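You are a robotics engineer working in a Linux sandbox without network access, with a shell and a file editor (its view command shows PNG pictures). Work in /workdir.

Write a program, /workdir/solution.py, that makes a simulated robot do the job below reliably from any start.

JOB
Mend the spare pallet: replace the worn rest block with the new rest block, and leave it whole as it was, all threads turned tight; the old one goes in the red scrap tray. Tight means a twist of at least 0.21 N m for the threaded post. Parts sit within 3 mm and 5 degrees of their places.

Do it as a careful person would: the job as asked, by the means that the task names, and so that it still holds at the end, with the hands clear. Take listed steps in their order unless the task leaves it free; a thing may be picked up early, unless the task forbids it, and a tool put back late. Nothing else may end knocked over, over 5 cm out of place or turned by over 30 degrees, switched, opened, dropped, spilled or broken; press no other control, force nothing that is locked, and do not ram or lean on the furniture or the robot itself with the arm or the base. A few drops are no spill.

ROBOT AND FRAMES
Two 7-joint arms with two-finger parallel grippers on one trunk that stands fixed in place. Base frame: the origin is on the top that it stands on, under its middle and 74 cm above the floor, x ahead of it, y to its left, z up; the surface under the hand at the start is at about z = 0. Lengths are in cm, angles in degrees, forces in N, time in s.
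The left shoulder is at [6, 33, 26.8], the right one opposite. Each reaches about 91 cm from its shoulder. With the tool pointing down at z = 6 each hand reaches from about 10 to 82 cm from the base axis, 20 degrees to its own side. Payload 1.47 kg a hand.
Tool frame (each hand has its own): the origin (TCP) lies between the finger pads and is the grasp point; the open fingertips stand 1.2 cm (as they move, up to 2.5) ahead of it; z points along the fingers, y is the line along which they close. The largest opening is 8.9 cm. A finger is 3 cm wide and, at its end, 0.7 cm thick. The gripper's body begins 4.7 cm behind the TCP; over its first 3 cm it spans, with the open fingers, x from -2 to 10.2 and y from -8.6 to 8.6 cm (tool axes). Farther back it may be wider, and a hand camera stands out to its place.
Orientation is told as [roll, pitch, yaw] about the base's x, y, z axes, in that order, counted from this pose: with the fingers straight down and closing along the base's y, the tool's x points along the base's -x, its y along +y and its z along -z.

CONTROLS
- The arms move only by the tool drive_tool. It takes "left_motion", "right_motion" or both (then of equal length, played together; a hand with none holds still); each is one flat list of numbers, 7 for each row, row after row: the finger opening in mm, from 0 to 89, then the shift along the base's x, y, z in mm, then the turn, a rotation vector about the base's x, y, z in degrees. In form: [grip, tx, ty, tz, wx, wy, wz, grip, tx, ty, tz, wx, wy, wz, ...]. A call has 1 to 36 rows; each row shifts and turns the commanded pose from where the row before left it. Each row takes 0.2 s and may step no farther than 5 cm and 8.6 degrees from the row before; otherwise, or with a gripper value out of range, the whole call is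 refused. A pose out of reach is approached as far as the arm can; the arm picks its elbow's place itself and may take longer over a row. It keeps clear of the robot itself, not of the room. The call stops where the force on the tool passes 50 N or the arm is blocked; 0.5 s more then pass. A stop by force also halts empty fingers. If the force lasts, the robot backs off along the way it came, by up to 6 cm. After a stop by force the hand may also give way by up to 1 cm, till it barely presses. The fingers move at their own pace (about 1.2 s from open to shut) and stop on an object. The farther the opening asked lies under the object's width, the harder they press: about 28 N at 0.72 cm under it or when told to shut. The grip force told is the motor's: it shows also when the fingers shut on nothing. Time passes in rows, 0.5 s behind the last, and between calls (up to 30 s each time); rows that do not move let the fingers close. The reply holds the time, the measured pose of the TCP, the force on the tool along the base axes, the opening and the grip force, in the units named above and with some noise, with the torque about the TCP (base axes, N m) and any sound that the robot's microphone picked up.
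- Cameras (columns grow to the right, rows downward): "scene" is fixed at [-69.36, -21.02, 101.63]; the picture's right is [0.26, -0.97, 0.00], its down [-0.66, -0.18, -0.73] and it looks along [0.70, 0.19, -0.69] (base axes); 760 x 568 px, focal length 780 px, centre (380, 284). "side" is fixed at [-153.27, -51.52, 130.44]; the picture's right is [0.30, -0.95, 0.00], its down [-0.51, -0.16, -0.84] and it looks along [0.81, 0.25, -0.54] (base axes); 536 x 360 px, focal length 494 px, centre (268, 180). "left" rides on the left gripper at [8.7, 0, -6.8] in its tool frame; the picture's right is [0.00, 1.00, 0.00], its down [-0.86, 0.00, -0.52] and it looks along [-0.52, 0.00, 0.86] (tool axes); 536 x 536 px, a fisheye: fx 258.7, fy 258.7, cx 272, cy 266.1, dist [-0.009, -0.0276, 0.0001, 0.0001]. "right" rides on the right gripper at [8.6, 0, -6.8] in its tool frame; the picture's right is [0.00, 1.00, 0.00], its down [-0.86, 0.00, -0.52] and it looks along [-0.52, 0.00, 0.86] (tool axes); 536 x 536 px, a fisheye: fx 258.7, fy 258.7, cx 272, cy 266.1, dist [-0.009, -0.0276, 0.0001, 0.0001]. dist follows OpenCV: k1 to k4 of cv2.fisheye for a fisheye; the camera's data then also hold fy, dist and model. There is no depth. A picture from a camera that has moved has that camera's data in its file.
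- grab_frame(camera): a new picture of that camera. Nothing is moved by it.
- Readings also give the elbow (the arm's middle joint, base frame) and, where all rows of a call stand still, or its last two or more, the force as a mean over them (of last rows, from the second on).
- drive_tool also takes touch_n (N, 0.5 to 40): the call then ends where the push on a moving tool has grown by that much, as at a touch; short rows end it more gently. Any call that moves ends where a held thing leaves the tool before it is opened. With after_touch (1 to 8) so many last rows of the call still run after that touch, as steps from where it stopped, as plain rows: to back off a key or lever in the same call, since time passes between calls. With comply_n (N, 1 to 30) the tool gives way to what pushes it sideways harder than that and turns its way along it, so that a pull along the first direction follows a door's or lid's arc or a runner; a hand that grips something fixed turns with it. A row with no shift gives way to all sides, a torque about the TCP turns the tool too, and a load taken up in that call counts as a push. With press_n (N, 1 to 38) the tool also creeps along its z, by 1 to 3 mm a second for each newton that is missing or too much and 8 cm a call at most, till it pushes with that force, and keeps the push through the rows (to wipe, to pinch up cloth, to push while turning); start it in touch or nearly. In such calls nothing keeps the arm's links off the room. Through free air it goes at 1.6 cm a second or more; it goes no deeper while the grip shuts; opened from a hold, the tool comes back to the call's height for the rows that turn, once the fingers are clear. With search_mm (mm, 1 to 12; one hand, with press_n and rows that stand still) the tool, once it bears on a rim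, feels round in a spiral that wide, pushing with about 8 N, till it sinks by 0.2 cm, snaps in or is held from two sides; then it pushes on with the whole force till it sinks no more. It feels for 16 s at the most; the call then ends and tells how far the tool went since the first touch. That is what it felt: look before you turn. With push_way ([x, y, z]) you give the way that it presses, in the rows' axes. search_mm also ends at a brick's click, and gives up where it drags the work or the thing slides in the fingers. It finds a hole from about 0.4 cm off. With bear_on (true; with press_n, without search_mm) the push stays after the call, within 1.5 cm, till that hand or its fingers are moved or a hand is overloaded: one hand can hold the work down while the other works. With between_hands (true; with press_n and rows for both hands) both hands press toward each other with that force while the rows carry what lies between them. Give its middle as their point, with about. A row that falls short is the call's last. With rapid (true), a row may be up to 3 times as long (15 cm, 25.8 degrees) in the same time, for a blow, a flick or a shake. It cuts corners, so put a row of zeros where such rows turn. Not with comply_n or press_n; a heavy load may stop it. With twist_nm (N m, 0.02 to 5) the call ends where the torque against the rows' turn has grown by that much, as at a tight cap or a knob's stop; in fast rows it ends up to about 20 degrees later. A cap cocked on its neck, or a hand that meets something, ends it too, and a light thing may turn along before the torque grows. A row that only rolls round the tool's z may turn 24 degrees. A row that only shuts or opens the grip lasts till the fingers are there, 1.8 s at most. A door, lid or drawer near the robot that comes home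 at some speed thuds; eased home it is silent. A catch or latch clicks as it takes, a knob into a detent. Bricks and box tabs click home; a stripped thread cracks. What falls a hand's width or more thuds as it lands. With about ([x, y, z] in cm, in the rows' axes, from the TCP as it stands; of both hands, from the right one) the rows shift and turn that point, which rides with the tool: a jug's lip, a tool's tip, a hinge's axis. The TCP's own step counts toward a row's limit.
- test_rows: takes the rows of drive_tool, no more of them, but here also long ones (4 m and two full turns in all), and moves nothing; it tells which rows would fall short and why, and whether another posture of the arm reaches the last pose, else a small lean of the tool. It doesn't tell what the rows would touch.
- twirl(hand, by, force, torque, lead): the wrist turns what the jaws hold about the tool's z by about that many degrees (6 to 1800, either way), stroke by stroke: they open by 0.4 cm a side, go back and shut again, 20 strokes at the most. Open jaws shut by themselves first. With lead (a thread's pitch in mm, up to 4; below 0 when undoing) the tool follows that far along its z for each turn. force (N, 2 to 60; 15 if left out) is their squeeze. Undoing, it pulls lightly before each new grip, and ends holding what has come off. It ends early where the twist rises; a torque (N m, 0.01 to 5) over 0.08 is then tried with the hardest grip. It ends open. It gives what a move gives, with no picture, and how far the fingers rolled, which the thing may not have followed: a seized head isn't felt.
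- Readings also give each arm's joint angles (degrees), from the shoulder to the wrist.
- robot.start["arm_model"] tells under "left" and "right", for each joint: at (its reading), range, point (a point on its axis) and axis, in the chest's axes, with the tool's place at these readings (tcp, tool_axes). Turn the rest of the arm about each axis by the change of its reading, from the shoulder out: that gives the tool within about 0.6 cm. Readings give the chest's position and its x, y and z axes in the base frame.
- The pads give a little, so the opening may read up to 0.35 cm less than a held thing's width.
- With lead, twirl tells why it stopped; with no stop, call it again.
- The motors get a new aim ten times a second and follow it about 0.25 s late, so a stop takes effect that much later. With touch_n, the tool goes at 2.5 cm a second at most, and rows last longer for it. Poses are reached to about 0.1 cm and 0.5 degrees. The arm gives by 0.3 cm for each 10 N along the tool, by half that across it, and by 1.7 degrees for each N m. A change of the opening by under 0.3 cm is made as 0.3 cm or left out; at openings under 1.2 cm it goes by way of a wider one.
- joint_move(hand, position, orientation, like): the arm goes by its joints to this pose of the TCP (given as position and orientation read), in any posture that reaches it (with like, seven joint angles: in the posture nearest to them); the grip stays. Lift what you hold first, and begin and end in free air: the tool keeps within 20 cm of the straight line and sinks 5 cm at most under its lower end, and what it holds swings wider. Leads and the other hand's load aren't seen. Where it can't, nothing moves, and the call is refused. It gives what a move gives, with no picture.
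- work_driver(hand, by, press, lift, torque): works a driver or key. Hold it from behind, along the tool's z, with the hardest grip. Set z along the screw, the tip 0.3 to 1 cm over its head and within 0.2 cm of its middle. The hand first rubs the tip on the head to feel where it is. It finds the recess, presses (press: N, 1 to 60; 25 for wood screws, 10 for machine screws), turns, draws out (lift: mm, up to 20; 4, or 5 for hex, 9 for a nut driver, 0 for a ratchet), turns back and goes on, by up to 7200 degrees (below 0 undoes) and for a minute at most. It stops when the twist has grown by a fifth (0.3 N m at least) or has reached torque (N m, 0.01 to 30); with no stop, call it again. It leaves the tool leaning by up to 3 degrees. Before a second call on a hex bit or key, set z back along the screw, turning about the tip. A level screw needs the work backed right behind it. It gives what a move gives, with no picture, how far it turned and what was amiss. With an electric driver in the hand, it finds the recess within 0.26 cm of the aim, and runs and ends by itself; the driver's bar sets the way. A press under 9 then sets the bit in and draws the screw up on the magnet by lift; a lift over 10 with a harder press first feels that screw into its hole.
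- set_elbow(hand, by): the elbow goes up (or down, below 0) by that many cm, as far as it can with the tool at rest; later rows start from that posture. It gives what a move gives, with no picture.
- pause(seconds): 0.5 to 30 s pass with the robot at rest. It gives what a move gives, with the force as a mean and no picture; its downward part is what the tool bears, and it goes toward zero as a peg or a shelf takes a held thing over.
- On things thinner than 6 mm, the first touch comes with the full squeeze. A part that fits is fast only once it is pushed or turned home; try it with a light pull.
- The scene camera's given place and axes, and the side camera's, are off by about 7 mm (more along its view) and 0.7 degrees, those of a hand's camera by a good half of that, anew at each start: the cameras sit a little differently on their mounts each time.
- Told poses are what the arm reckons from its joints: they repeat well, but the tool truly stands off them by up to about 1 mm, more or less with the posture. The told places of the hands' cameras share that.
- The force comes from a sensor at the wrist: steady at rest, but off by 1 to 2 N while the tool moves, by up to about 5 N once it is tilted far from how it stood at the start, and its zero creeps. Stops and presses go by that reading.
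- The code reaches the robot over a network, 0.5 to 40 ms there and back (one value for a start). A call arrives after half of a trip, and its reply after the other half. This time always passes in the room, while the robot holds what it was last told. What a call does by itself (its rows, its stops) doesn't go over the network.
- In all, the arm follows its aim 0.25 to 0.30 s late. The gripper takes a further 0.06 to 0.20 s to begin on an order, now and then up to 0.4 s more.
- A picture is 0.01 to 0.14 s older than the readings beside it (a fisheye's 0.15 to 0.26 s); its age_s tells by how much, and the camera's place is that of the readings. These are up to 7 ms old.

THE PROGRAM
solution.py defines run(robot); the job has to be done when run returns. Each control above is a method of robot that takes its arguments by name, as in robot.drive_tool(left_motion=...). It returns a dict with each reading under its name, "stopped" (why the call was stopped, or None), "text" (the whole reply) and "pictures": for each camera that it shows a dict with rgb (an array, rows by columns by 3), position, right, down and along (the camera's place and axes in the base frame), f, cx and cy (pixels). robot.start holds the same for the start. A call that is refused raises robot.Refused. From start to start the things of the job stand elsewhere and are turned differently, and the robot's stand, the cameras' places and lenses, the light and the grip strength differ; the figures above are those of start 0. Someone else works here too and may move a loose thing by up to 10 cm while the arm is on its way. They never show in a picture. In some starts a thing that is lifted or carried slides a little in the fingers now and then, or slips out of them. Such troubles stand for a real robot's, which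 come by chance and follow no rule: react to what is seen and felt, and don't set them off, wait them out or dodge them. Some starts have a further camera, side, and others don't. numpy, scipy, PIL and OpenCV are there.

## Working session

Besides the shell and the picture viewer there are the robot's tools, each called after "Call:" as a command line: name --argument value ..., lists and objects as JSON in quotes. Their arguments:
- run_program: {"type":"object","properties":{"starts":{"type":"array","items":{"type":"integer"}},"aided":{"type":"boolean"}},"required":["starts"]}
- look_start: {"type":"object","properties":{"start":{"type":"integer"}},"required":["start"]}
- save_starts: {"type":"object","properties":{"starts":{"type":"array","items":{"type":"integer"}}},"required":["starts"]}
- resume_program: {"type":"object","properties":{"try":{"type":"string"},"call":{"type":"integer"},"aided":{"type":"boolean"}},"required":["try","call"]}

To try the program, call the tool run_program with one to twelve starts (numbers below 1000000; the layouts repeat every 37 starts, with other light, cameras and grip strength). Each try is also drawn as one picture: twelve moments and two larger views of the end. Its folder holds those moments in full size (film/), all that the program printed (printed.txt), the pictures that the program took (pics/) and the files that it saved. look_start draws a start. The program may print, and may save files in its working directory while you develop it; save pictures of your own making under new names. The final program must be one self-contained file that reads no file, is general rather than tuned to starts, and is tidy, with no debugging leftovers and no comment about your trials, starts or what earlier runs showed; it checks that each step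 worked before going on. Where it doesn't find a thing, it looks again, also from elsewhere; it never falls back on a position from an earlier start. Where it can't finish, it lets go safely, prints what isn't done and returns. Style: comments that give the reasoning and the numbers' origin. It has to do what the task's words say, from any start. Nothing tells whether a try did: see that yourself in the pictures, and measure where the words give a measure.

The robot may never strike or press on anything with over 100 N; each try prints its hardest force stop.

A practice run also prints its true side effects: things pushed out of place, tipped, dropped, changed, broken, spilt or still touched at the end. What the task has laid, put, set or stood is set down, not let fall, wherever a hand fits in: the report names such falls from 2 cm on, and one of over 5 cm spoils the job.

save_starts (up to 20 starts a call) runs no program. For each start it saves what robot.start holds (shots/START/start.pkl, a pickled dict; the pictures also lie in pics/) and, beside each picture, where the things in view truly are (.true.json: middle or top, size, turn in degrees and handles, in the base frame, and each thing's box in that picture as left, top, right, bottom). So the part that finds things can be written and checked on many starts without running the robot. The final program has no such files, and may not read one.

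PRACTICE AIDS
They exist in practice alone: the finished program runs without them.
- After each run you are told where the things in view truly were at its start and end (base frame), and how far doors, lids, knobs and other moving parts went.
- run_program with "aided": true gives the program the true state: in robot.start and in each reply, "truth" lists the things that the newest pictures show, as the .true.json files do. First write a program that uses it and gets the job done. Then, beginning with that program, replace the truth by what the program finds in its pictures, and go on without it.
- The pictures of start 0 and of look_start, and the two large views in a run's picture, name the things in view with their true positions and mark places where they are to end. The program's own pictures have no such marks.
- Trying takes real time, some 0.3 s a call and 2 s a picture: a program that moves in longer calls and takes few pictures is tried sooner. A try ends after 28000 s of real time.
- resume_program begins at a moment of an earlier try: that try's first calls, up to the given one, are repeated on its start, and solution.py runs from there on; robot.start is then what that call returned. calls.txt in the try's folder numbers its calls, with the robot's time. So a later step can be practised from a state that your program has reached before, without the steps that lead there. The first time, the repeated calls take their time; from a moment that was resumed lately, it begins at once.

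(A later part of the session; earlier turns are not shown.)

```bash
cd /workdir && cat src/b_vis.py
```

```text
# ---------------------------------------------------------------- seeing

def ramp(value, zero, one):
    return np.clip((value - zero) / (one - zero), 0, 1)


def sample(image, pixels):
    """Interpolated values of an image at pixel positions; 0 outside it."""
    flat = np.clip(pixels.reshape(-1, 2), -9, 9999).astype(np.float32)
    count = len(flat)
    grid = np.resize(flat, (count // 1024 + 1, 1024, 2))   # remap limits each side's length
    values = cv2.remap(image, grid, None, cv2.INTER_LINEAR)
    return values.reshape(-1, *image.shape[2:])[:count].reshape(pixels.shape[:-1] + image.shape[2:])


class View:
    """A picture, its camera, and for each colour how well each pixel shows it."""

    def __init__(self, picture, mount=np.zeros(6), tool=None, opening=None):
        self.focal = np.array([picture["f"], picture.get("fy", picture["f"])])
        self.centre = np.array([picture["cx"], picture["cy"]])
        self.dist = picture.get("dist")
        axes = np.array([picture["right"], picture["down"], picture["along"]]).T
        self.told = frame(picture["position"], Rotation.from_matrix(axes).as_matrix())
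        self.remount(mount)
        rgb = picture["rgb"].astype(np.float32)
        self.valid = np.ones(rgb.shape[:2], np.float32)
        if tool is not None:
            self.hide_hand(tool, opening)
        # Most of any picture is grey table or wall: dividing by that grey takes
        # out brightness and colour cast.
        pixels = rgb[self.valid > 0][::7]
        grey = np.median(pixels[(pixels.min(1) > 0.72 * pixels.max(1)) & (pixels.min(1) > 50)], 0)
        self.light = (rgb / grey) ** 2.2          # blur is even-handed only in linear light
        self.tone = cv2.GaussianBlur(rgb / grey, (0, 0), 0.7)
        red, green, blue = np.moveaxis(self.tone, 2, 0)
        self.shows = {
            "blue": ramp((blue - np.maximum(red, green)) / (blue + 0.2), 0.2, 0.35),
            "red": ramp((red - np.maximum(green, blue)) / (red + 0.2), 0.2, 0.35),
            "black": ramp(self.tone.max(2), 0.6, 0.4),
            "brass": ramp((green - blue) / (red + 0.2), 0.08, 0.16) * ramp(red - green, 0, 0.06),
        }

    def remount(self, mount):
        self.pose = self.told @ nudge(mount)
        self.eye = self.pose[:3, 3]

    def project(self, points):
        seen = (points - self.eye) @ self.pose[:3, :3]
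        if self.dist is None:
            return self.centre + self.focal * seen[..., :2] / np.maximum(seen[..., 2:], 1e-3)
        angle = np.minimum(np.arctan2(norm(seen[..., :2]), seen[..., 2]), 1.5)
        radius = angle * np.polyval([*self.dist[::-1], 1], angle ** 2)
        return self.centre + self.focal * unit(seen[..., :2]) * radius[..., None]

    def hide_hand(self, tool, opening):
        """Rule out the fisheye's black rim, the gripper's body and its fingers."""
        height, width = self.valid.shape
        rows, columns = np.mgrid[:height, :width]
        self.valid[np.hypot(columns - width / 2, rows - height / 2) > width / 2 - 6] = 0
        self.valid[int(0.78 * height):] = 0
        inner, tip = opening / 2 - 0.1, fingertip(opening) + 0.15
        pad = lattice((-1.7, 1.7), (inner, inner + 1.3), (tip, -3.0))
        links = lattice((-2.2, 2.2), (inner, inner + 3.2), (-2.0, -4.7))
        for side, piece in itertools.product((1, -1), (pad, links)):
            corners = self.project(placed(tool, piece.reshape(-1, 3) * [1, side, 1]))
            cv2.fillConvexPoly(self.valid, cv2.convexHull(corners.astype(np.int32)), 0)


def fingertip(opening):
    """How far the tips stand ahead of the TCP. They swing on an arc: 1.2 cm when
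    wide open, 2.5 cm when shut."""
    return 2.5 - 1.3 * (opening / 8.9) ** 2


def agreement(views, colour, points):
    """For each point, the share of views that show the colour there. Half a view
    is added against it, so that one view alone counts for less than several."""
    votes = count = 0
    for view in views:
        pixels = view.project(points)
        valid = sample(view.valid, pixels)
        votes, count = votes + valid * sample(view.shows[colour], pixels), count + valid
    return votes / (count + 0.5)


def outline(shape, pose, view):
    """Points of the shape (in its own frame) that make its outline in the view,
    their pixels, and the outward normals in the picture."""
    eye = placed(inverse(pose), view.eye)
    ahead = unit(unit(shape.vertices - eye).mean(0))
    across = np.linalg.svd(ahead[None])[2][1:]

    def flat(points):        # a pinhole picture, in which edges stay straight
        return (points - eye) @ across.T / np.maximum((points - eye) @ ahead, 0.1)[:, None]

    hulls = [piece[cv2.convexHull(flat(piece).astype(np.float32), returnPoints=False).ravel()]
             for piece in shape.pieces]
    points, beside = [], []
    for hull in hulls:
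        edges = np.roll(hull, -1, 0) - hull
        along = np.r_[0, np.cumsum(norm(edges))]
        marks = np.linspace(0, along[-1], 70, endpoint=False) + 0.1
        index = np.minimum(np.searchsorted(along, marks) - 1, len(hull) - 1)
        on_edge = hull[index] + unit(edges[index]) * (marks - along[index])[:, None]
        outward = unit(np.cross(edges[index], on_edge - eye))
        outward *= np.sign(np.sum(outward * (on_edge - hull.mean(0)), 1))[:, None]
        bare = np.ones(len(marks), bool)
        for other in hulls:
            if other is not hull:
                ring = flat(other).astype(np.float32)
                bare &= [cv2.pointPolygonTest(ring, tuple(map(float, spot)), False) < 0
                         for spot in flat(on_edge + 0.15 * outward)]
        points.append(on_edge[bare])
        beside.append(np.stack([unit(edges[index]), outward], 1)[bare])
    points, beside = np.vstack(points), np.vstack(beside)
    pixels = view.project(placed(pose, points))
    along, outward = np.moveaxis(view.project(placed(pose, points[:, None] + 0.01 * beside)), 1, 0) - pixels
    normals = unit(along[:, ::-1] * [1, -1])
    normals *= np.sign(np.sum(normals * outward, 1))[:, None]
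    keep = sample(view.valid, pixels[:, None] + normals[:, None] * [[-3], [3]]).min(1) > 0.9
    return points[keep], pixels[keep], normals[keep]


def match(shape, pose, views, band=2.5):
    """0 to 1: the share of the outline with the colour just inside and not just outside."""
    steps = []
    for view in views:
        _, pixels, normals = outline(shape, pose, view)
        inside, outside = sample(view.shows[shape.colour], pixels + normals * [[[-band]], [[band]]])
        steps.append(inside - outside)
    steps = np.concatenate(steps)
    return steps.sum() / max(len(steps), 30)


def edges_near(shape, pose, view, window):
    """Pair outline points with the colour's edges within the window (cm)."""
    points, pixels, normals = outline(shape, pose, view)
    reach = int(window * view.focal[0] / norm(placed(pose, shape.middle) - view.eye)) + 2
    offsets = np.arange(-reach - 3, reach + 4)
    line = pixels[:, None] + normals[:, None] * offsets[:, None]
    shown = sample(view.shows[shape.colour], line)
    step = ndimage.correlate1d(shown, np.array([1, 1, 1, 0, -1, -1, -1]) / 3, mode="nearest")
    step *= ndimage.minimum_filter1d(sample(view.valid, line), 5)
    best = np.argmax(step * (1 - 0.4 * np.abs(offsets) / reach), 1)
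    good = step[np.arange(len(best)), best] > 0.5
    points, normals, pixels = points[good], normals[good], line[np.arange(len(best)), best][good]
    # To a fraction of a pixel: the light across the edge is a blend of the light
    # on its two sides, and the inner share adds up to the edge's place.
    offsets = np.arange(-2.75, 3, 0.5)
    for _ in range(2):
        light = sample(view.light, pixels[:, None] + normals[:, None] * offsets[:, None])
        inner, outer = light[:, :2].mean(1, keepdims=True), light[:, -2:].mean(1, keepdims=True)
        share = np.sum((light - outer) * (inner - outer), 2) / (norm(inner - outer) ** 2 + 1e-6)
        pixels = pixels + normals * np.clip(share.sum(1) * 0.5 - 3, -1.5, 1.5)[:, None]
    return points, pixels, normals


FLAT, STANDING, LOOSE = [0, 1, 5], [0, 1, 2, 5], [0, 1, 2, 3, 4, 5]   # what a fit may change


def fit(shape, pose, views, free, window=0.8):
    """Move the pose until the shape's outline lies on the edges in all views."""
    for reach in (window, window, window / 2, window / 4, 0.1, 0.1):
        pairs = [(view, *edges_near(shape, pose, view, reach)) for view in views]

        def moved(change):
            six = np.zeros(6)
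            six[free] = change
            return shifted(spun(pose, turn(six[3:], 1), placed(pose, shape.middle)), six[:3])

        def misses(change):       # the last term holds still what the views leave open
            trial = moved(change)
            return np.concatenate(
                [np.sum((view.project(placed(trial, points)) - pixels) * normals, 1)
                 for view, points, pixels, normals in pairs]
                + [change * np.array([1, 1, 1, 0.1, 0.1, 0.1])[free]])

        pose = moved(least_squares(misses, np.zeros(len(free)), loss="cauchy",
                                   f_scale=0.3 + 3 * reach, max_nfev=8).x)
    return pose


def lying_ways(shape):
    """The turns in which the shape can come to rest, upright first."""
    if shape is POST:
        ways = [(np.eye(3), [0]), (turn(Y, 90), range(0, 180, 10))]
    elif shape is BLOCK:          # on a side it rests on flange and top, 10 degrees past level
        ways = [(np.eye(3), range(0, 180, 15))]
        ways += [(turn(axis, 100), range(0, 360, 20)) for axis in (X, Y)]
        ways += [(turn(X, 180), range(0, 180, 20))]
    else:
        ways = [(np.eye(3), range(0, 180, 10))]
    return [turn(UP, yaw) @ way for way, yaws in ways for yaw in yaws]


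def search(shape, views, centre, reach, taken=()):
    """The best fitting pose of the shape within reach of a point, or None.

    Where all views show the shape's colour, there may be something of that
    colour. Each such clump is tried with the shape in each way it can lie. Taken
    are (pose, size) boxes known to hold something else."""
    step = 0.8
    grid = square(centre, reach, step, np.arange(0.5, shape.size[2] + 5, step))
    filled = agreement(views, shape.colour, grid) > 0.68
    for pose, size in taken:
        filled &= box_distance(pose, size, grid) > 0.5
    labels, count = ndimage.label(filled)
    sizes = np.bincount(labels.ravel(), minlength=count + 1)[1:]
    found = []
    for label in np.argsort(-sizes)[:4]:
        if sizes[label] * step ** 3 < 0.1 * shape.size.prod():
            break
        middle = grid[labels == label + 1].mean(0)
        poses = []
        for axes in lying_ways(shape):
            rest = -((shape.vertices - shape.middle) @ axes[2]).min()
            for height in {rest, max(rest, middle[2])}:
                poses.append(frame([*middle[:2], height], axes) @ frame(-shape.middle))
        poses.sort(key=lambda pose: -match(shape, pose, views, 5))
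        found += [fit(shape, pose, views, LOOSE, 1.6) for pose in poses[:3]]
    found = [(match(shape, pose, views), pose) for pose in found]
    score, pose = max(found, key=lambda pair: pair[0], default=(0, None))
    return pose if score > 0.55 else None


def box_distance(pose, size, points):
    """Distance of points from a box that stands on the pose's origin."""
    beyond = np.abs(placed(inverse(pose), points) - UP * size[2] / 2) - np.asarray(size) / 2
    return norm(np.maximum(beyond, 0)) + np.minimum(beyond.max(-1), 0)


def guess_seat(views):
    """The point midway between two blue uprights 12 cm apart, or None."""
    grid = lattice(np.arange(0, 70, 0.75), np.arange(-65, 65, 0.75), np.linspace(6, 17.5, 6))
    # The views are not calibrated yet, which blurs a post by about 1 cm.
    blue = ndimage.maximum_filter(agreement(views, "blue", grid).mean(2), 2)
    spots = grid[:, :, 0][blue > 0.2] * [1, 1, 0]
    blue = blue[blue > 0.2]
    best = np.argsort(-blue)[:400]
    spots, blue = spots[best], blue[best]
    paired = np.abs(norm(spots[:, None] - spots) - 12) < 1
    if not paired.any():
        return None
    first, second = np.unravel_index(np.argmax(paired * np.outer(blue, blue)), paired.shape)
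    return (spots[first] + spots[second]) / 2


def hole_map(view, grid, step):
    """How well each point of a level grid looks like the middle of a corner hole."""
    pixels = view.project(grid)
    image = sample(view.tone, pixels).mean(-1)
    half = int(round(0.8 / step))
    disc = np.hypot(*np.mgrid[-half:half + 1, -half:half + 1]) * step > HOLE_RADIUS
    template = cv2.GaussianBlur(disc.astype(np.float32), (0, 0), 0.07 / step)
    score = np.pad(cv2.matchTemplate(image, template, cv2.TM_CCOEFF_NORMED), half)
    dark = image < 0.6 * ndimage.maximum_filter(image, 2 * half)
    return np.nan_to_num(score) * dark * sample(view.valid, pixels)


def holes_near(pallet, view, reach=0.8):
    """(hole, pixel) for each corner hole that shows about where the pose says."""
    found = []
    angles = np.radians(np.arange(0, 360, 15))
    spokes = np.c_[np.cos(angles), np.sin(angles), 0 * angles]
    radii = np.arange(0.11, 0.9, 0.02)
    for hole, expected in zip(HOLES, placed(pallet, HOLES)):
        grid = square(expected, reach + 0.8, 0.05, [DECK])[:, :, 0]
        score = hole_map(view, grid, 0.05)
        if score.max() < 0.75:
            continue
        middle = grid[np.unravel_index(np.argmax(score), score.shape)]
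        for _ in range(2):        # the dark length of each spoke gives the rim
            light = sample(view.tone, view.project(middle + spokes[:, None] * radii[:, None])).mean(-1)
            dark, bright = light[:, :4].mean(), light[:, -4:].mean(1, keepdims=True)
            rim = 0.1 + 0.02 * (1 - np.clip((light - dark) / np.maximum(bright - dark, 0.01), 0, 1)).sum(1)
            middle = middle + 2 * (rim[:, None] * spokes).mean(0)
        if rim.std() < 0.05 and abs(rim.mean() - HOLE_RADIUS) < 0.12:
            found.append((hole, view.project(middle)))
    return found


def search_pallet(views, centre, yaw=None):
    """The pallet's pose from the pattern of its holes, or None. The pattern is
    alike after half a turn: the seat is the side nearer to the given yaw or,
    without one, to the centre."""
    step = 0.1
    grid = square(centre, 34, step, [DECK])[:, :, 0]
    # Each view may be 0.4 cm off before it is calibrated.
    score = np.mean([ramp(ndimage.maximum_filter(hole_map(view, grid, step), 9), 0.6, 0.8)
                     for view in views], 0).astype(np.float32)
    score = cv2.GaussianBlur(score, (0, 0), 2)
    peaks = (score == ndimage.maximum_filter(score, 15)) & (score > 0.3)
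    spots = grid[peaks][np.argsort(-score[peaks])[:30]]
    best, pallet = 0, None
    for first, second in itertools.combinations(spots, 2):
        for one, other in itertools.permutations(HOLES, 2):
            if abs(norm(second - first) - norm(other - one)) < 0.8:
                pose = (level((first + second) / 2, bearing(second - first) - bearing(other - one))
                        @ frame(-(one + other) / 2))
                shown = sample(score, (placed(pose, HOLES) - grid[0, 0])[:, 1::-1] / step)
                side = (-norm(pose[:2, 3] - centre[:2]) / 30 if yaw is None else pose[:3, 0] @ heading(yaw))
                if (shown > 0.2).sum() >= 3 and shown.sum() + 1 + 0.3 * side > best:
                    best, pallet = shown.sum() + 1 + 0.3 * side, pose
    return pallet


def fit_pallet(pallet, views, mount=None):
    """The pallet's pose by its holes, or None if too few of them bear it out.
    A given mount (the camera's error on the hand) is fitted along, in place."""
    seen = [(view, hole, pixel) for view in views for hole, pixel in holes_near(pallet, view)]
    if len({tuple(hole) for _, hole, _ in seen}) < 2:
        return None

    def moved(change):
        return pallet @ level([change[0], change[1], 0], change[2])

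    def misses(change):
        if mount is not None:
            for view in views:
                view.remount(change[3:])
        pose = moved(change)
        # The mount is off by about 0.4 cm and 0.4 degrees, a hole by 0.2 pixels.
        return np.concatenate([view.project(placed(pose, hole)) - pixel for view, hole, pixel in seen]
                              + [change[3:] * 0.2 / 0.4])

    result = least_squares(misses, np.zeros(3) if mount is None else np.r_[0, 0, 0, mount],
                           loss="soft_l1", f_scale=0.3)
    if np.median(np.abs(misses(result.x)[:2 * len(seen)])) > 1.0:
        return None
    if mount is not None:
        mount[:] = result.x[3:]
    return moved(result.x)
```

```bash
cd /workdir && cat src/c_room.py src/d_arm.py
```

```text
# ---------------------------------------------------------------- keeping clear

def box_points(xs, ys, zs, spacing=1.5):
    return lattice(*[np.linspace(*span, int(abs(span[1] - span[0]) / spacing) + 2)
                     for span in (xs, ys, zs)]).reshape(-1, 3)


def hand_points(opening):
    """Points all over the hand, in the tool's frame."""
    inner = opening / 2
    finger = np.vstack([box_points((-1.5, 1.5), (inner, inner + 0.8), (fingertip(opening), -1.5)),
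                        box_points((-1.8, 1.8), (inner, inner + 3.0), (-2.0, -4.7))])
    body = box_points((-2.0, 4.0), (-6.5, 6.5), (-4.7, -7.7))
    wrist = box_points((-4.5, 4.5), (-5.5, 5.5), (-8.0, -24.0), 3)
    camera = box_points((4.0, 10.4), (-1.8, 1.8), (-5.0, -10.0))
    return np.vstack([finger, finger * [1, -1, 1], body, wrist, camera])


def shape_points(shape):
    return np.vstack([box_points(*np.c_[piece.min(0), piece.max(0)]) for piece in shape.pieces])


class Room:
    """How high things reach over each spot of the table."""

    STEP = 0.5
    GRID = lattice(np.arange(-25, 85, STEP), np.arange(-80, 80, STEP), [0])[:, :, 0]
    MARGINS = (0, 1, 2, 3.5)

    def __init__(self, boxes, other=0):
        self.heights = np.zeros(self.GRID.shape[:2]) + other
        for pose, size in boxes:
            corners = placed(pose, slab(size[0], size[1], 0, (0, size[2])))
            cover = np.zeros(self.heights.shape, np.uint8)
            cv2.fillConvexPoly(cover, cv2.convexHull(self.cells(corners)[:, ::-1].astype(np.int32)), 1)
            self.heights = np.maximum(self.heights, cover * corners[:, 2].max())
        self.padded = {}
        for margin in self.MARGINS:
            cells = 2 * int(margin / self.STEP) + 1
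            disc = cv2.getStructuringElement(cv2.MORPH_ELLIPSE, (cells, cells))
            self.padded[margin] = cv2.dilate(self.heights, disc)

    @classmethod
    def cells(cls, points):
        cells = np.rint((points - cls.GRID[0, 0])[..., :2] / cls.STEP).astype(int)
        return np.clip(cells, 0, np.array(cls.GRID.shape[:2]) - 1)

    @classmethod
    def at(cls, chart, points):
        return chart[tuple(np.moveaxis(cls.cells(points), -1, 0))]

    def rise(self, points, margin):
        """How far the points must go up to clear all within the margin beside them."""
        return (self.at(self.padded[margin], points) - points[..., 2]).max(-1)

    def tightness(self, points):
        """0 with room all round, more the nearer something is, 100 for a touch."""
        costs = zip(self.MARGINS, (100, 8, 3, 1))
        return next((cost for margin, cost in costs if self.rise(points, margin) > 0), 0)


# The robot's own fixed parts: the mast's foot, its pole, which leans backward,
# and the two arms' columns.
ROBOT_BOXES = [(frame([-1, 0, 0]), (20, 10, 13.5)), (frame([-6, 0, 0]), (18, 6, 60))] + [
    (level([6, y, 0], yaw), (12.5, 5.2, 30)) for y in (33, -33) for yaw in (0, 45, 90, 135)]


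def bare_table(views, pallet):
    """Where on the room's grid at least two views show the table's own colour."""
    beside = box_distance(pallet @ frame(PALLET_MIDDLE - UP * DECK), (30, 18.5, 1), Room.GRID)
    votes = 0
    for view in views:
        pixels = view.project(Room.GRID)
        valid = sample(view.valid, pixels) > 0.99
        tone = cv2.GaussianBlur(sample(view.tone, pixels), (0, 0), 0.7) + 1e-3
        tone /= np.median(tone[valid & (beside > 1) & (beside < 8)], 0)
        # The faintest thing on the table, the grey stand, differs by 10 % in hue;
        # the table's own shading stays within a quarter of its brightness.
        votes = votes + valid * (np.ptp(tone, axis=2) < 0.055 * tone.mean(2)) * (np.abs(tone.mean(2) - 1) < 0.25)
    return ~ndimage.binary_opening(votes < 2, iterations=2)


# ---------------------------------------------------------------- moving

DOWN = np.diag([-1.0, 1.0, -1.0])     # the tool's axes at orientation [0, 0, 0]
MAX_TWIST = 135   # either side of the hand's natural yaw; beyond it the elbow swings wide


class Arm:
    """One arm, driven by absolute poses of its tool."""

    def __init__(self, robot, side):
        self.robot, self.side, self.reply = robot, side, robot.start
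        self.shoulder = np.array([6.0, 33.0 if side == "left" else -33.0, 0])
        self.aim, self.opening = self.pose, self.read("gripper_width")
        self.load = None      # the width of what it holds

    def read(self, name):
        return np.array(self.reply[f"{self.side}_{name}"], float)

    @property
    def pose(self):
        axes = Rotation.from_euler("xyz", self.read("orientation"), degrees=True).as_matrix()
        return frame(self.read("position"), axes @ DOWN)

    def holds(self):
        # A firm grip reads 22 to 29 N, fingers with nothing between them none.
        return (self.load is not None and self.read("gripper_force") > 10
                and abs(self.read("gripper_width") - self.load) < 0.4)

    def rows(self, poses):
        rows = []
        for before, pose in zip([self.aim] + poses, poses):
            rows += [np.clip(self.opening * 10, 0, 89), *(pose - before)[:3, 3] * 10, *turn_between(before, pose)]
        return [float(value) for value in rows]

    def play(self, poses, **guards):
        """Go through the poses. Tells whether one of the guards stopped the arm."""
        stopped = None
        while poses and not stopped:
            now, poses = poses[:36], poses[36:]
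            self.reply = self.robot.drive_tool(**{self.side + "_motion": self.rows(now)}, **guards)
            stopped = self.reply["stopped"]
            self.aim = self.pose if stopped or "press_n" in guards else now[-1]
            if self.load is not None and not self.holds():
                raise Trouble("it slipped out of the fingers")
        if stopped and not guards:
            raise Trouble("the arm was stopped: " + stopped)
        return bool(stopped)

    def line(self, goal, step=2.5, rest=0, **guards):
        start = self.aim
        shift, rotation = (goal - start)[:3, 3], turn_between(start, goal)
        count = int(max(norm(shift) / step, norm(rotation) / 8)) + 1
        poses = [shifted(spun(start, turn(rotation, share)), shift * share)
                 for share in np.arange(1, count + 1) / count]
        return self.play(poses + [goal] * rest, **guards)

    def rest(self, rows=3, **guards):
        return self.play([self.aim] * rows, **guards)

    def lift(self):
        """The upward force on the tool, as a mean over the last rows at rest."""
        return self.read("mean force")[2]

    def open(self, opening):
        self.opening, self.load = min(opening, 8.9), None
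        self.rest(1)

    def grip(self, width):
        """Squeeze fully (that takes 0.72 cm under the width), but no farther, so
        that fingers that lose their load do not sweep it aside."""
        self.opening = width - 1.0
        self.rest(3)
        self.load = width
        if not self.holds():
            self.load = None
            raise Trouble("the fingers did not close on it")

    def roll(self, degrees, rise=0.0):
        """Poses that turn the tool about the upright through its TCP."""
        count = int(abs(degrees) / 23.5) + 1      # such rows may turn 24 degrees
        return [shifted(spun(self.aim, turn(UP, degrees * share)), UP * rise * share)
                for share in np.arange(1, count + 1) / count]

    def settle(self, goal, point):
        """Bring the tool to the goal more exactly than the 0.1 cm and 0.5 degrees
        of a plain move, judged at a point in its frame. Friction in the joints
        leaves the same error after the same approach, so each try comes from above."""
        aim = goal
        self.line(shifted(aim, UP * 0.8))
        for attempt in range(3):
            self.play([shifted(aim, UP * 0.8)] * (2 * bool(attempt)) + [shifted(aim, UP * 0.4), aim, aim])
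            miss = placed(goal, point) - placed(self.pose, point)
            if norm(miss[:2]) < 0.04 and norm(turn_between(self.pose, goal)) < 0.45:
                break
            aim = goal @ inverse(self.pose) @ aim

    def polar(self, pose):
        """Bearing and distance from the shoulder, height, twist and lean of a pose.
        At twist 0 the camera is on the far side, and joint 7 mid-range."""
        out = pose[:3, 3] - self.shoulder
        back = -pose[:3, 2]
        lean = unit(np.cross(UP, back)) * np.degrees(np.arccos(np.clip(back[2], -1, 1)))
        twist = wrap(bearing(turn(lean, -1) @ pose[:3, 0]) - bearing(out))
        return np.array([bearing(out), norm(out[:2]), out[2], twist, *(turn(UP, -bearing(out)) @ lean)[:2]])

    def unpolar(self, way, distance, height, twist, *lean):
        axes = turn(UP, way) @ turn([*lean, 0], 1) @ turn(UP, twist + 180) @ DOWN
        return frame(self.shoulder + heading(way) * distance + UP * height, axes)

    def upright(self, point, twist=0):
        """The tool straight down at a point."""
        out = point - self.shoulder
        return self.unpolar(bearing(out), norm(out[:2]), out[2], twist, 0, 0)

    def swing(self, start, goal, count):
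        """Poses round the shoulder, which keeps the elbow up and the wrist unwound."""
        return [self.unpolar(*values) for values in np.linspace(self.polar(start), self.polar(goal), count + 1)]

    def follow(self, poses, step):
        """Go along closely spaced poses in rows of the given length, and come to rest."""
        poses = [self.aim] + poses
        time = np.cumsum([0] + [max(norm((b - a)[:3, 3]) / step, norm(turn_between(a, b)) / 8.2) + 1e-6
                                for a, b in zip(poses, poses[1:])])
        rows = []
        for moment in np.linspace(0, time[-1], int(time[-1]) + 2)[1:]:
            index = np.searchsorted(time, moment - 1e-9) - 1
            before, after = poses[index:index + 2]
            share = (moment - time[index]) / (time[index + 1] - time[index])
            rows.append(shifted(spun(before, turn(turn_between(before, after), share)),
                                (after - before)[:3, 3] * share))
        self.play(rows + [poses[-1]] * 2)
        if norm((self.pose - poses[-1])[:3, 3]) > 1 or norm(turn_between(self.pose, poses[-1])) > 3:
            self.aim = self.pose
            raise Trouble("the arm fell short")

    def reaches(self, stops):
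        """Whether the arm can go to these poses in turn, rising between them."""
        poses, before = [], self.aim
        for stop in stops:
            high = [shifted(pose, UP * max(20 - pose[2, 3], 0)) for pose in (before, stop)]
            poses += self.swing(*high, 6) + [stop]
            before = stop
        return "short" not in self.robot.test_rows(**{self.side + "_motion": self.rows(poses)})["text"]
```

```bash
cd /workdir && cat src/e_job.py
```

```text
# ---------------------------------------------------------------- the job

PITCH = 0.125           # of the posts' thread, per turn; it is 4.5 turns long
STROKE = 260            # degrees of one stroke of the wrist
TIGHT = 0.21            # N m, as asked
# Heights over the deck of each part's underside: where it belongs, and where it
# would stand on the tops of dowels, block or studs instead of going over them.
HOME = {BLOCK: 0.0, KEEPER: 1.2, POST: 2.2}
RIM = {BLOCK: 1.0, KEEPER: 6.6, POST: 3.6}
THREAD = 0.56           # a post not yet screwed in stands that much higher


class Part:
    def __init__(self, name, shape, pose, along=0.0):
        self.name, self.shape, self.pose = name, shape, pose
        self.home = frame([along, 0, HOME.get(shape, 0)])     # in the pallet's frame
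        self.lost = False     # whether it must be searched for
        self.in_hand = None   # its pose in the tool's frame while it is held

    @property
    def middle(self):
        return placed(self.pose, self.shape.middle)

    def boxes(self):
        return [(self.pose @ frame(UP * piece[:, 2].min()), np.ptp(piece, axis=0)) for piece in self.shape.pieces]


class Grip:
    """A way to hold a part: the tool's pose in the part's frame. The fingers close
    along the given bearing and lean about that line."""

    def __init__(self, part, closing, lean):
        self.lean = lean
        self.width = 3.0 if part.shape is POST else np.ptp(part.shape.pieces[-1] @ heading(closing))
        self.opening = self.width + 2.2
        # The pads take a post by its top 4.5 cm (more when it has to be stood up),
        # the block by its body, and the keeper just down to its underside.
        height = {POST: 11.7 - abs(lean) / 25, BLOCK: 5.1 - abs(lean) / 50, KEEPER: 1.9}[part.shape]
        self.tool = frame(UP * height, turn(UP, closing - 90) @ turn(Y, lean) @ DOWN)
        # Back out until the tips are clear of the table.
        tips = box_points((-1.5, 1.5), (-self.width / 2 - 0.7, self.width / 2 + 0.7), [fingertip(self.width)] * 2, 9)
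        tool = part.pose @ self.tool
        short = 0.15 - placed(tool, tips)[:, 2].min()
        self.tool = self.tool @ frame(-UP * max(short, 0) / max(-tool[2, 2], 0.3))


class Job:
    def __init__(self, robot):
        self.robot = robot
        self.arm = self.pallet = None
        self.mount = np.zeros(6)      # the hand camera's error
        self.parts = []
        self.other = 0                # heights of whatever else is on the table
        self.step = "find the pallet"

    # ------------------------------------------------------------ looking

    def look(self):
        """A picture from the hand, which must have come to rest."""
        picture = self.robot.grab_frame(camera=self.arm.side)["pictures"][self.arm.side]
        return View(picture, self.mount, self.arm.pose, self.arm.read("gripper_width"))

    def look_round(self, point, height, twists=(-110, 0, 110)):
        """Views from all sides of a point: the camera circles it as the hand turns."""
        out = (point - self.arm.shoulder) * [1, 1, 0]
        point = self.arm.shoulder + unit(out) * np.clip(norm(out), 22, 62) + UP * height
        views = []
        for twist in sorted(twists, reverse=bool(self.arm.polar(self.arm.aim)[3] > 0)):
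            pose = self.arm.upright(point, twist)
            rise = self.room().rise(placed(pose, hand_points(self.arm.opening)), 3.5) + 2
            if rise < 20:
                self.travel(shifted(pose, UP * max(rise, 0)))
                views.append(self.look())
        return views

    def pallet_boxes(self):
        """Deck, studs, dowels, and the brass bar with its pins."""
        return [(self.pallet @ frame(PALLET_MIDDLE - UP * DECK), (30, 18.5, DECK)),
                (self.pallet, (4.6, 0.6, 1.0)), (self.pallet @ frame([0, 11, 0]), (17.5, 4.6, 3.6))] + [
                    (self.pallet @ frame(X * along), (0.8, 0.8, 3.6)) for along in STUDS]

    def boxes(self, without=None):
        boxes = ROBOT_BOXES + (self.pallet_boxes() if self.pallet is not None else [])
        for part in self.parts:
            if part is not without and part.in_hand is None:
                boxes = boxes + part.boxes()
        return boxes

    def room(self, without=None):
        return Room(self.boxes(without), self.other)

    def survey(self):
        """Find all things, and learn how the hand's camera sits."""
        arms = {side: Arm(self.robot, side) for side in ("left", "right")}
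        views = [View(picture, tool=arms[name].pose, opening=arms[name].opening) if name in arms else View(picture)
                 for name, picture in self.robot.start["pictures"].items()]
        for arm in arms.values():     # up and in, over everything on the table
            way, distance, height, *turns = arm.polar(arm.aim)
            arm.follow(arm.swing(arm.aim, arm.unpolar(way, distance, max(height, 36), *turns), 1), 4)
            if distance > 30:
                arm.follow(arm.swing(arm.aim, arm.unpolar(way, 28, 40, *turns), 8), 4)
        seat = guess_seat(views)
        guesses = [] if seat is None else [seat]
        for guess in guesses + [arm.shoulder + heading(way) * 30 for way in (0, 45, -45) for arm in arms.values()]:
            self.arm = arms["left" if guess[1] > 0 else "right"]
            self.arm.open(8.9)
            views = self.look_round(guess, 29, (-120, -60, 0, 60, 120))
            seat = guess_seat(views)
            pallet = None if seat is None else search_pallet(views, seat)
            if pallet is not None and (pallet[1, 3] > 0) == (guess[1] > 0):
                self.pallet = fit_pallet(pallet, views, self.mount)
            if self.pallet is not None:
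                break
            self.travel(self.arm.upright(self.arm.shoulder + [28, 0, 40]))
        else:
            raise GiveUp("the pallet is nowhere to be seen")

        self.posts = [Part("post", POST, None, along) for along in STUDS]
        self.keeper, self.worn = Part("keeper plate", KEEPER, None), Part("worn block", BLOCK, None)
        self.parts = self.posts + [self.keeper, self.worn]
        for part in self.parts:
            part.pose = self.pallet @ part.home
        self.bare = bare_table(views, self.pallet)
        self.new, self.tray = Part("new block", BLOCK, None), Part("scrap tray", TRAY, None)
        for part in (self.tray, self.new):
            self.step = "find the " + part.name
            self.discover(part, views)
            self.parts.append(part)
        # What else covers the table (stand, leaflet) is not known by its shape. It
        # is taken to be as high as the stand's pegs, and from 3 cm inward to rise
        # like a leaning board. Known things cast such a cover 5 cm round them.
        known = ndimage.distance_transform_edt(Room(self.boxes()).heights == 0) * Room.STEP
        inward = ndimage.distance_transform_edt(~self.bare & (known > 5)) * Room.STEP
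        near = norm(Room.GRID - self.pallet[:3, 3]) < 36      # beyond it the views are too flat
        self.other = np.maximum(3.0 * ~self.bare * (known > 1.5), np.minimum(3 * inward - 6, 24) * near)

    def discover(self, part, views):
        """Search the whole table for a part, from more places if need be."""
        seat = self.pallet[:3, 3]
        for way in (None, 60, -60, 0, 110, -110):
            centre = seat if way is None else self.arm.shoulder + heading(way) * 36
            part.pose = search(part.shape, views if way is None else self.look_round(centre, 32),
                               centre, 45, self.boxes())
            if part.pose is not None:
                return self.straighten(part)
        raise GiveUp(f"the {part.name} is nowhere to be seen")

    def straighten(self, part):
        """Make use of how a part must lie: level ones rest on table, tray or deck."""
        if part.shape in (POST, KEEPER) and tilt(part.pose) > 90:     # both ends look alike
            part.pose = spun(part.pose, turn(part.pose[:3, 1], 180), part.middle)
        if tilt(part.pose) < 4:
            foot = part.pose[:3, 3].copy()
            rests = np.array([0, DECK])
            if np.abs(rests - foot[2]).min() < 0.5:
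                foot[2] = rests[np.argmin(np.abs(rests - foot[2]))]
            part.pose = level(foot, bearing(part.pose[:3, 0]))

    def recover(self, part):
        """Find a part that is not where it was."""
        taken = [box for other in self.parts if other is not part and other.shape is part.shape
                 for box in other.boxes()] + ROBOT_BOXES
        if part.shape is KEEPER:      # the bar is brass too, but nothing else is as high as its top
            taken.append((self.pallet @ frame([0, 11, -DECK]), (17.5, 4.6, DECK + 1.2)))
        for height, reach in ((24, 20), (34, 45)):
            views = self.look_round(part.middle, height)
            self.check_pallet(views)
            pose = search(part.shape, views, part.middle, reach, taken)
            if pose is not None:
                part.pose, part.lost = pose, False
                self.straighten(part)
                if part.shape is POST and tilt(part.pose) > 30:
                    self.find_bore(part)
                return
        raise Trouble("it is nowhere to be seen")

    def find_bore(self, post):
        """Turn a lying post's frame so that its underside is the end with the dark bore."""
        ends = [post.pose, spun(post.pose, turn(post.pose[:3, 1], 180), post.middle)]
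        angles = np.radians(np.arange(0, 360, 30))
        ring = np.c_[np.cos(angles), np.sin(angles), 0 * angles]
        darkest = []
        for end in ends:
            outward = unit(-end[:3, 2] * [1, 1, 0])
            poses = [self.arm.upright(end[:3, 3] * [1, 1, 0] + outward * 10 - heading(way) * 8.7 + UP * 10)
                     for way in bearing(outward) + np.arange(-90, 91, 30)]
            poses = [frame(pose[:3, 3], turn(UP, bearing(outward) + way + 180) @ DOWN)
                     for pose, way in zip(poses, np.arange(-90, 91, 30))]
            room = self.room()
            poses = [shifted(pose, UP * max(room.rise(placed(pose, hand_points(self.arm.opening)), 2) + 1.5, 0))
                     for pose in poses if abs(self.arm.polar(pose)[3]) <= MAX_TWIST]
            poses.sort(key=lambda pose: pose[2, 3] + 0.5 * gap(pose, end))
            pose = next((pose for pose in poses if pose[2, 3] < 26 and self.arm.reaches([pose])), None)
            if pose is None:
                darkest.append(0.85)
                continue
            self.travel(pose)
            view = self.look()
            end = fit(POST, end, [view], FLAT)
            blue = view.tone[..., 2]
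            middle = sample(blue, view.project(placed(end, 0.2 * ring))).mean()
            darkest.append(middle / np.median(sample(blue, view.project(placed(end, 0.95 * ring)))))
            if darkest[-1] < 0.7:
                break
        post.pose = ends[int(np.argmin(darkest))]

    def check_pallet(self, views):
        """Follow the pallet, and what is on it, if it has been pushed or moved."""
        pallet = fit_pallet(self.pallet, views)
        if pallet is None:
            pallet = search_pallet(views, self.pallet[:3, 3], bearing(self.pallet[:3, 0]))
            pallet = None if pallet is None else fit_pallet(pallet, views)
        # Smaller differences are within what a single view can tell.
        if pallet is not None and (gap(pallet, self.pallet) > 0.25 or norm(turn_between(pallet, self.pallet)) > 1.2):
            for part in self.parts:
                if part.in_hand is None and self.on_pallet(part):
                    part.pose = pallet @ inverse(self.pallet) @ part.pose
            self.pallet = pallet

    def confirm(self, part, view, window=1.0):
        """Check that a part lies about where it is thought to, and correct that."""
        pose = fit(part.shape, part.pose, [view], FLAT, window)
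        if match(part.shape, pose, [view]) < 0.5:
            part.lost = True
            raise Trouble("it is not where it was")
        moved, part.pose = gap(pose, part.pose), pose
        return moved

    def on_pallet(self, part):
        """Whether a part is at its place, or for a post at least on its stud."""
        offset = placed(inverse(self.pallet @ part.home), part.pose[:3, 3])
        return (norm(offset[:2]) < 0.5 and tilt(part.pose) < 6
                and -0.5 < offset[2] < (1.0 if part.shape is POST else 0.4))

    def in_tray(self, part):
        corners = placed(inverse(self.tray.pose) @ part.pose, part.shape.vertices)
        return (np.abs(corners[:, :2]) < TRAY.size[:2] / 2).all() and corners[:, 2].min() < 1.2

    # ------------------------------------------------------------ planning

    def spots(self, part):
        """Poses on bare table to put a part aside in, each with its cost."""
        taken = Room(self.boxes(part)).heights > 0
        free = ndimage.distance_transform_edt(self.bare & ~taken) * Room.STEP
        points = square(self.pallet[:3, 3], 34, 1.0, [0]).reshape(-1, 3)
        reach = norm(points - self.arm.shoulder)
        cost = 0.3 * norm(points - part.middle * [1, 1, 0]) + 2 * np.maximum(24 - reach, 0) + np.maximum(reach - 55, 0)
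        # A standing post is taller than the hand's camera passes when it works
        # low, and that sweeps 10.4 cm round the TCP.
        posts = [(post.middle, 14 if part.shape is not POST else 9) for post in self.posts
                 if post is not part and not self.on_pallet(post)]
        if part.shape is POST:
            posts += [(self.pallet[:3, 3], 15), (self.new.middle, 15), (self.tray.middle, 15), (self.reserved, 14)]
        for point, distance in posts:
            cost += 2 * np.maximum(distance - norm((points - point)[:, :2]), 0)
        yaws = [0] if part.shape is POST else np.arange(0, 180, 15)
        half = part.shape.size / 2
        spine = np.linspace(half[1] - half[0], half[0] - half[1], 5)[:, None]
        slack = np.array([Room.at(free, points[:, None] + spine * heading(yaw)).min(1) for yaw in yaws]) - half[1]
        cost = cost + 1.2 * np.maximum(6 - slack, 0) + 20 * np.maximum(2 - slack, 0)
        found = []
        for _ in range(5):
            way, index = np.unravel_index(np.argmin(cost), cost.shape)
            found.append((level(points[index], yaws[way]), cost[way, index]))
            cost[:, norm(points - points[index]) < 4] = np.inf
        return found

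    def choose(self, part, goals):
        """The easiest grip and goal that have room and are in reach.

        Goals are (pose, cost); all of a part's like turns are tried too."""
        lying = tilt(part.pose) > 40
        round_ways = range(0, 360, 30)
        if part.shape is POST:
            across = np.cross(UP, part.pose[:3, 2]) @ part.pose[:3, :3]
            closings = [bearing(across), bearing(-across)] if lying else round_ways
        else:
            closings = (90, 270, 0, 180) if part.shape is BLOCK else (90, 270)
        leans = (45, -45, 60, -60, 75, -75, 90, -90) if lying else (0, 12, -12, 24, -24)
< truncated 14 characters >t.shape is POST and self.on_pallet(part):
            closings, leans = (90,), (0,)
        room = self.room(part)

        def awkward(tool, opening):
            _, distance, _, twist, *lean = self.arm.polar(tool)
            wrist = norm((tool[:3, 3] - 25 * tool[:3, 2] - self.arm.shoulder)[:2])
            return (room.tightness(placed(tool, hand_points(opening))) + 2 * (twist / 90) ** 2
                    + 100 * (abs(twist) > MAX_TWIST + 25) + 0.2 * max(abs(twist) - MAX_TWIST, 0)
                    + 0.1 * norm(np.array(lean)) + 0.8 * max(19 - wrist, 0))

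        options = []
        for grip in (Grip(part, closing, lean) for closing in closings for lean in leans):
            start = part.pose @ grip.tool
            if part.shape is POST and self.on_pallet(part):
                start = self.arm.upright(start[:3, 3])
            cost = awkward(start, grip.opening) + (3 if grip.width > 4 and part.shape is BLOCK else 0)
            if cost > 100:
                continue
            for goal, extra in goals:
                for spin in round_ways if part.shape is POST or lying else (0, 180):
                    end = goal @ level([0, 0, 0], spin) @ grip.tool
                    swing = abs(self.arm.polar(end)[3] - self.arm.polar(start)[3])
                    options.append((cost + extra + awkward(end, grip.width + 1.2) + swing / 60, grip, start, end))
        options.sort(key=lambda option: option[0])
        failed = []
        for cost, grip, start, end in options:
            if len(failed) > 40:
                break
            if any(pose is start or np.allclose(pose, end) for pose in failed):
                continue
            if self.arm.reaches([start, end]):
                return grip, end @ inverse(grip.tool)
            failed.append(end if self.arm.reaches([start]) else start)
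        raise Trouble("the hand cannot get at it")

    # ------------------------------------------------------------ handling

    def travel(self, goal, part=None):
        """Go to a pose over whatever is in the way. A load goes low and slowly, so
        that it stays on its feet if it slips; the empty hand goes high."""
        points = hand_points(self.arm.opening)
        if part:
            points = np.vstack([points, placed(part.in_hand, shape_points(part.shape))])
        poses = self.arm.swing(self.arm.aim, goal, 60)
        room = self.room()
        rises = np.array([room.rise(placed(pose, points), 2) + (1.0 if part else 2.5) for pose in poses])
        rises = np.clip(ndimage.maximum_filter1d(rises, 5), 0, 25)
        # No dips between two humps.
        heights = np.array([pose[2, 3] for pose in poses]) + rises
        heights = np.minimum(np.maximum.accumulate(heights), np.maximum.accumulate(heights[::-1])[::-1])
        if not part and gap(self.arm.aim, goal) > 8:
            heights = np.maximum(heights, 18)
        self.arm.follow([shifted(pose, UP * (height - pose[2, 3])) for pose, height in zip(poses, heights)] + [goal],
                        1.6 if part else 4)

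    def approach(self, part, grip, twist=None):
        """Bring the open fingers round a part, checking it from afar and close up."""
        def tool():
            pose = part.pose @ grip.tool
            return pose if twist is None else self.arm.upright(pose[:3, 3], twist)

        def hover():
            return tool() @ frame(-UP * (7 if part.shape is POST else 9))

        self.arm.open(grip.opening)
        self.travel(hover())
        view = self.look()
        if self.on_pallet(part):
            self.check_pallet([view])
        if self.on_pallet(part) and part.shape is BLOCK:
            part.pose = self.pallet @ part.home   # the keeper's bed shows it better than its scuffed top
        else:
            self.confirm(part, view)
        self.arm.line(hover() @ frame(UP * 2))
        if self.arm.line(tool(), step=0.5, rest=2, touch_n=5):
            part.lost = True
            raise Trouble("something is in the fingers' way")
        if self.confirm(part, self.look(), 0.6) > 0.5:
            self.arm.line(hover())
            raise Trouble("it has moved")

    def take(self, part, grip):
        """Pick a part up and lift it off whatever it sat on."""
        seated = self.on_pallet(part)
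        if seated and part.shape is POST:
            self.unscrew(part, grip)
        else:
            self.approach(part, grip)
            self.arm.grip(grip.width)
        part.in_hand = inverse(self.arm.pose) @ part.pose
        part.in_hand[1, 3] = grip.tool[1, 3] * 0 + placed(inverse(grip.tool), [0, 0, 0])[1]   # the fingers centre it
        # The pallet weighs about 28 N and is loose: a part that sticks must not lift it.
        rise = DECK + RIM[part.shape] + 0.6 - part.pose[2, 3] if seated else 1.5
        if self.arm.line(shifted(self.arm.aim, UP * rise), step=0.5, touch_n=12):
            raise Trouble("it is stuck")

    def sight_load(self, part):
        """See how the part sits in the fingers now: it may have slid."""
        view = self.look()
        pose = fit(part.shape, self.arm.pose @ part.in_hand, [view], LOOSE, 0.8)
        if match(part.shape, pose, [view]) > 0.5:
            part.in_hand = inverse(self.arm.pose) @ pose
        return view

    def release(self, part):
        """Open the fingers, draw back, and see that the part stays."""
        part.pose, part.in_hand = self.arm.pose @ part.in_hand, None
        self.straighten(part)
        self.arm.open(self.arm.load + 1.4)
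        self.arm.line(self.arm.aim @ frame(-UP * 9), step=1.5, rest=2)
        self.confirm(part, self.look())

    def set_down(self, part, goal):
        """Carry the part to the goal and lower it until it stands."""
        self.travel(shifted(goal, UP * 1.5) @ inverse(part.in_hand), part)
        self.lower(part, goal)

    def lower(self, part, goal):
        self.arm.line(shifted(goal, UP * 1.5) @ inverse(part.in_hand), step=1.2)
        if not self.arm.line(shifted(self.arm.aim, -UP * 3), step=0.3, touch_n=3):
            raise Trouble("it does not touch down")
        self.release(part)

    def fit_on(self, part, goal):
        """Carry the part over its place on the pallet and lower it home."""
        like = inverse(self.pallet @ part.home) @ goal        # which of its like turns
        bottom = DECK + HOME[part.shape] + (THREAD if part.shape is POST else 0)

        def tool(height):
            pose = self.pallet @ part.home @ level([0, 0, 0], bearing(like[:3, 0]))
            return shifted(pose, UP * (height - pose[2, 3])) @ inverse(part.in_hand)

        def proud():
            return (self.arm.pose @ part.in_hand)[2, 3] - bottom

        rim = DECK + RIM[part.shape]
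        self.travel(tool(max(rim + 1.5, 7.5)), part)
        for attempt in range(4):
            self.check_pallet([self.sight_load(part)])
            self.arm.settle(tool(rim + 0.5), part.in_hand[:3, 3])
            self.arm.line(shifted(self.arm.aim, -UP * (proud() + 0.6)), step=0.3, touch_n=5)
            # The fits leave under 0.1 cm of play. A part that stops on a rim is felt
            # in; one that is home must not be, as the spiral would drag the pallet.
            for _ in range(2):
                if proud() > 0.4:
                    self.arm.rest(press_n=8, search_mm=4, push_way=[0, 0, -1])
            if proud() < 0.4:
                return
            self.arm.line(shifted(self.arm.aim, UP * (max(rim + 1.5, 7.5) - bottom - proud())), step=0.6, rest=2)
        raise Trouble("it does not go home")

    def let_go(self):
        """After a trouble: set down what is still held, and get the hand clear."""
        for part in self.parts:
            if part.in_hand is None:
                continue
            pose = self.arm.pose @ part.in_hand
            try:
                if self.arm.holds() and not (self.on_pallet(part) and gap(pose, part.pose) < 0.5
                                             and pose[2, 3] < part.pose[2, 3] + 0.9):
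                    self.arm.line(shifted(self.arm.aim, UP * 2), touch_n=12)
                    spot = self.spots(part)[0][0]
                    self.set_down(part, level(spot[:3, 3], bearing(pose[:3, 0])))
                    return
            except Trouble:
                pass
            if part.in_hand is not None:
                part.pose, part.in_hand = self.arm.pose @ part.in_hand, None
            part.lost = True
        self.arm.open(self.arm.read("gripper_width") + 3)
        self.arm.line(self.arm.aim @ frame(-UP * 6), step=1.0, touch_n=15)

    # ------------------------------------------------------------ threads

    def centre_on(self, post, twist):
        """Put the open hand exactly on the axis of a post that is on its stud."""
        point = placed(self.pallet @ post.home, UP * 11.7)
        point[2] = post.pose[2, 3] + 11.7
        self.arm.settle(self.arm.upright(point, twist), np.zeros(3))

    def regrip(self, twist):
        """Open, turn the wrist back to the twist, and grip the post again.
        Returns the sensor's zeros for lift and torque."""
        self.arm.open(4.2)
        self.arm.play(self.arm.roll(twist - self.arm.polar(self.arm.aim)[3]) + [])
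        self.arm.rest()
        zeros = self.arm.lift(), self.arm.read("wrist_torque")[2]
        self.arm.grip(3.0)
        return zeros

    def unscrew(self, post, grip):
        """Turn a post out, and end holding it."""
        self.approach(post, grip, -STROKE / 2)
        post.pose = fit(POST, post.pose, [self.look()], STANDING, 0.6)
        self.centre_on(post, -STROKE / 2)
        # A post that has only been put on its stud jams when it is turned out
        # at once; it comes free after a part turn inward.
        jammed = post.pose[2, 3] > DECK + HOME[POST] + THREAD - 0.15
        for _ in range(12):
            if jammed:
                self.regrip(0)
                self.arm.play(self.arm.roll(-120, -PITCH / 3), twist_nm=0.2)
            lift, torque = self.regrip(-STROKE / 2)
            # The arm gives by 0.3 cm for 10 N: these rises pull with 4 N while it
            # turns and with 10 N at the end, unless the post has come off.
            self.arm.aim, start = shifted(self.arm.aim, UP * 0.12), self.arm.aim
            stroke = self.arm.roll(STROKE, PITCH * STROKE / 360)
            self.arm.aim = start
            self.arm.play([shifted(start, UP * 0.12)] + stroke + [shifted(stroke[-1], UP * 0.18)] * 4)
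            if self.arm.lift() - lift > -4.5:
                post.pose = shifted(post.pose, UP * (self.arm.pose[2, 3] - 11.7 - post.pose[2, 3]))
                return
            jammed = abs(self.arm.read("wrist_torque")[2] - torque) > 0.18
            self.arm.line(shifted(self.arm.aim, -UP * (0.3 + jammed * PITCH * STROKE / 360)))
        raise Trouble("it does not come off")

    def screw_in(self, post):
        """Turn a post that is on its stud down, and tight."""
        home = DECK + HOME[POST]
        self.centre_on(post, STROKE / 2)
        for _ in range(9):
            self.regrip(STROKE / 2)
            # Running in takes under 0.05 N m.
            if self.arm.play(self.arm.roll(-STROKE, -PITCH * STROKE / 360), twist_nm=0.1):
                break
        # Seated, the torque grows by about 0.02 N m a degree. Half as much again
        # as asked allows for the sensor's noise; the fingers slip before it can harm.
        _, zero = self.regrip(45)
        torques = [0, 0]
        while len(torques) < 32 and min(torques[-2:]) < 1.5 * TIGHT:
            self.arm.play(self.arm.roll(-3) * 3)
            torques.append(self.arm.read("wrist_torque")[2] - zero)
        self.arm.open(5.2)
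        self.arm.rest(2)
        post.pose = fit(POST, shifted(post.pose, UP * (home - post.pose[2, 3])), [self.look()], STANDING, 0.7)
        self.arm.line(shifted(self.arm.aim, UP * 8))
        if post.pose[2, 3] > home + 0.2:
            raise Trouble("it is not down on the keeper")
        if np.median(torques[-3:]) < 1.2 * TIGHT:
            raise Trouble("it is not tight")

    # ------------------------------------------------------------ steps

    def attempt(self, step, action, part):
        """Do a step; after a trouble let go, look afresh and try again."""
        self.step = step
        for _ in range(7):
            try:
                if part.lost:
                    self.recover(part)
                return action(part)
            except Trouble as trouble:
                reason = f"{step}: {trouble}"
                print("Trouble to " + reason)
                self.let_go()
        raise GiveUp(reason)

    def stand_up(self, part):
        while tilt(part.pose) > 40:
            self.put_aside(part)

    def put_aside(self, part):
        grip, goal = self.choose(part, self.spots(part))
        self.take(part, grip)
        self.set_down(part, goal)

    def take_off(self, part):
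        self.put_aside(part)

    def scrap(self, part):
        if self.in_tray(part):
            return
        self.stand_up(part)
        floor = self.tray.pose @ frame(UP * 0.4)
        grip, goal = self.choose(part, [(floor @ level([0, 0, 0], yaw), 0) for yaw in range(0, 180, 30)])
        self.take(part, grip)
        self.travel(shifted(goal, UP * 7) @ inverse(part.in_hand), part)
        before = self.tray.pose
        self.confirm(self.tray, self.look(), 1.5)
        self.lower(part, shifted(goal, (self.tray.pose - before)[:3, 3]))
        if not self.in_tray(part):
            raise Trouble("it is not in the tray")

    def put_on(self, part):
        if not self.on_pallet(part):
            self.stand_up(part)
            grip, goal = self.choose(part, [(self.pallet @ part.home, 0)])
            self.take(part, grip)
            self.fit_on(part, goal)
            self.release(part)
        if not self.on_pallet(part):
            raise Trouble("it is not at its place")

    def screw_on(self, post):
        self.put_on(post)
        self.approach(post, Grip(post, 90, 0), STROKE / 2)
        self.screw_in(post)

    def mend(self):
        self.survey()
        self.reserved = self.spots(self.keeper)[0][0][:3, 3]
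        for number, post in enumerate(self.posts, 1):
            self.attempt(f"take post {number} off", self.take_off, post)
        self.attempt("take the keeper plate off", self.take_off, self.keeper)
        self.attempt("put the worn block in the tray", self.scrap, self.worn)
        self.attempt("put the new block on", self.put_on, self.new)
        self.attempt("put the keeper plate back", self.put_on, self.keeper)
        for number, post in enumerate(self.posts, 1):
            self.attempt(f"screw post {number} on tight", self.screw_on, post)
        self.travel(self.arm.upright(self.pallet[:3, 3] + UP * 30))


def run(robot):
    job = Job(robot)
    try:
        job.mend()
        print("The pallet is mended.")
    except (GiveUp, Trouble) as error:
        print(f"Not done: {job.step}, and all after it ({error}).")
```

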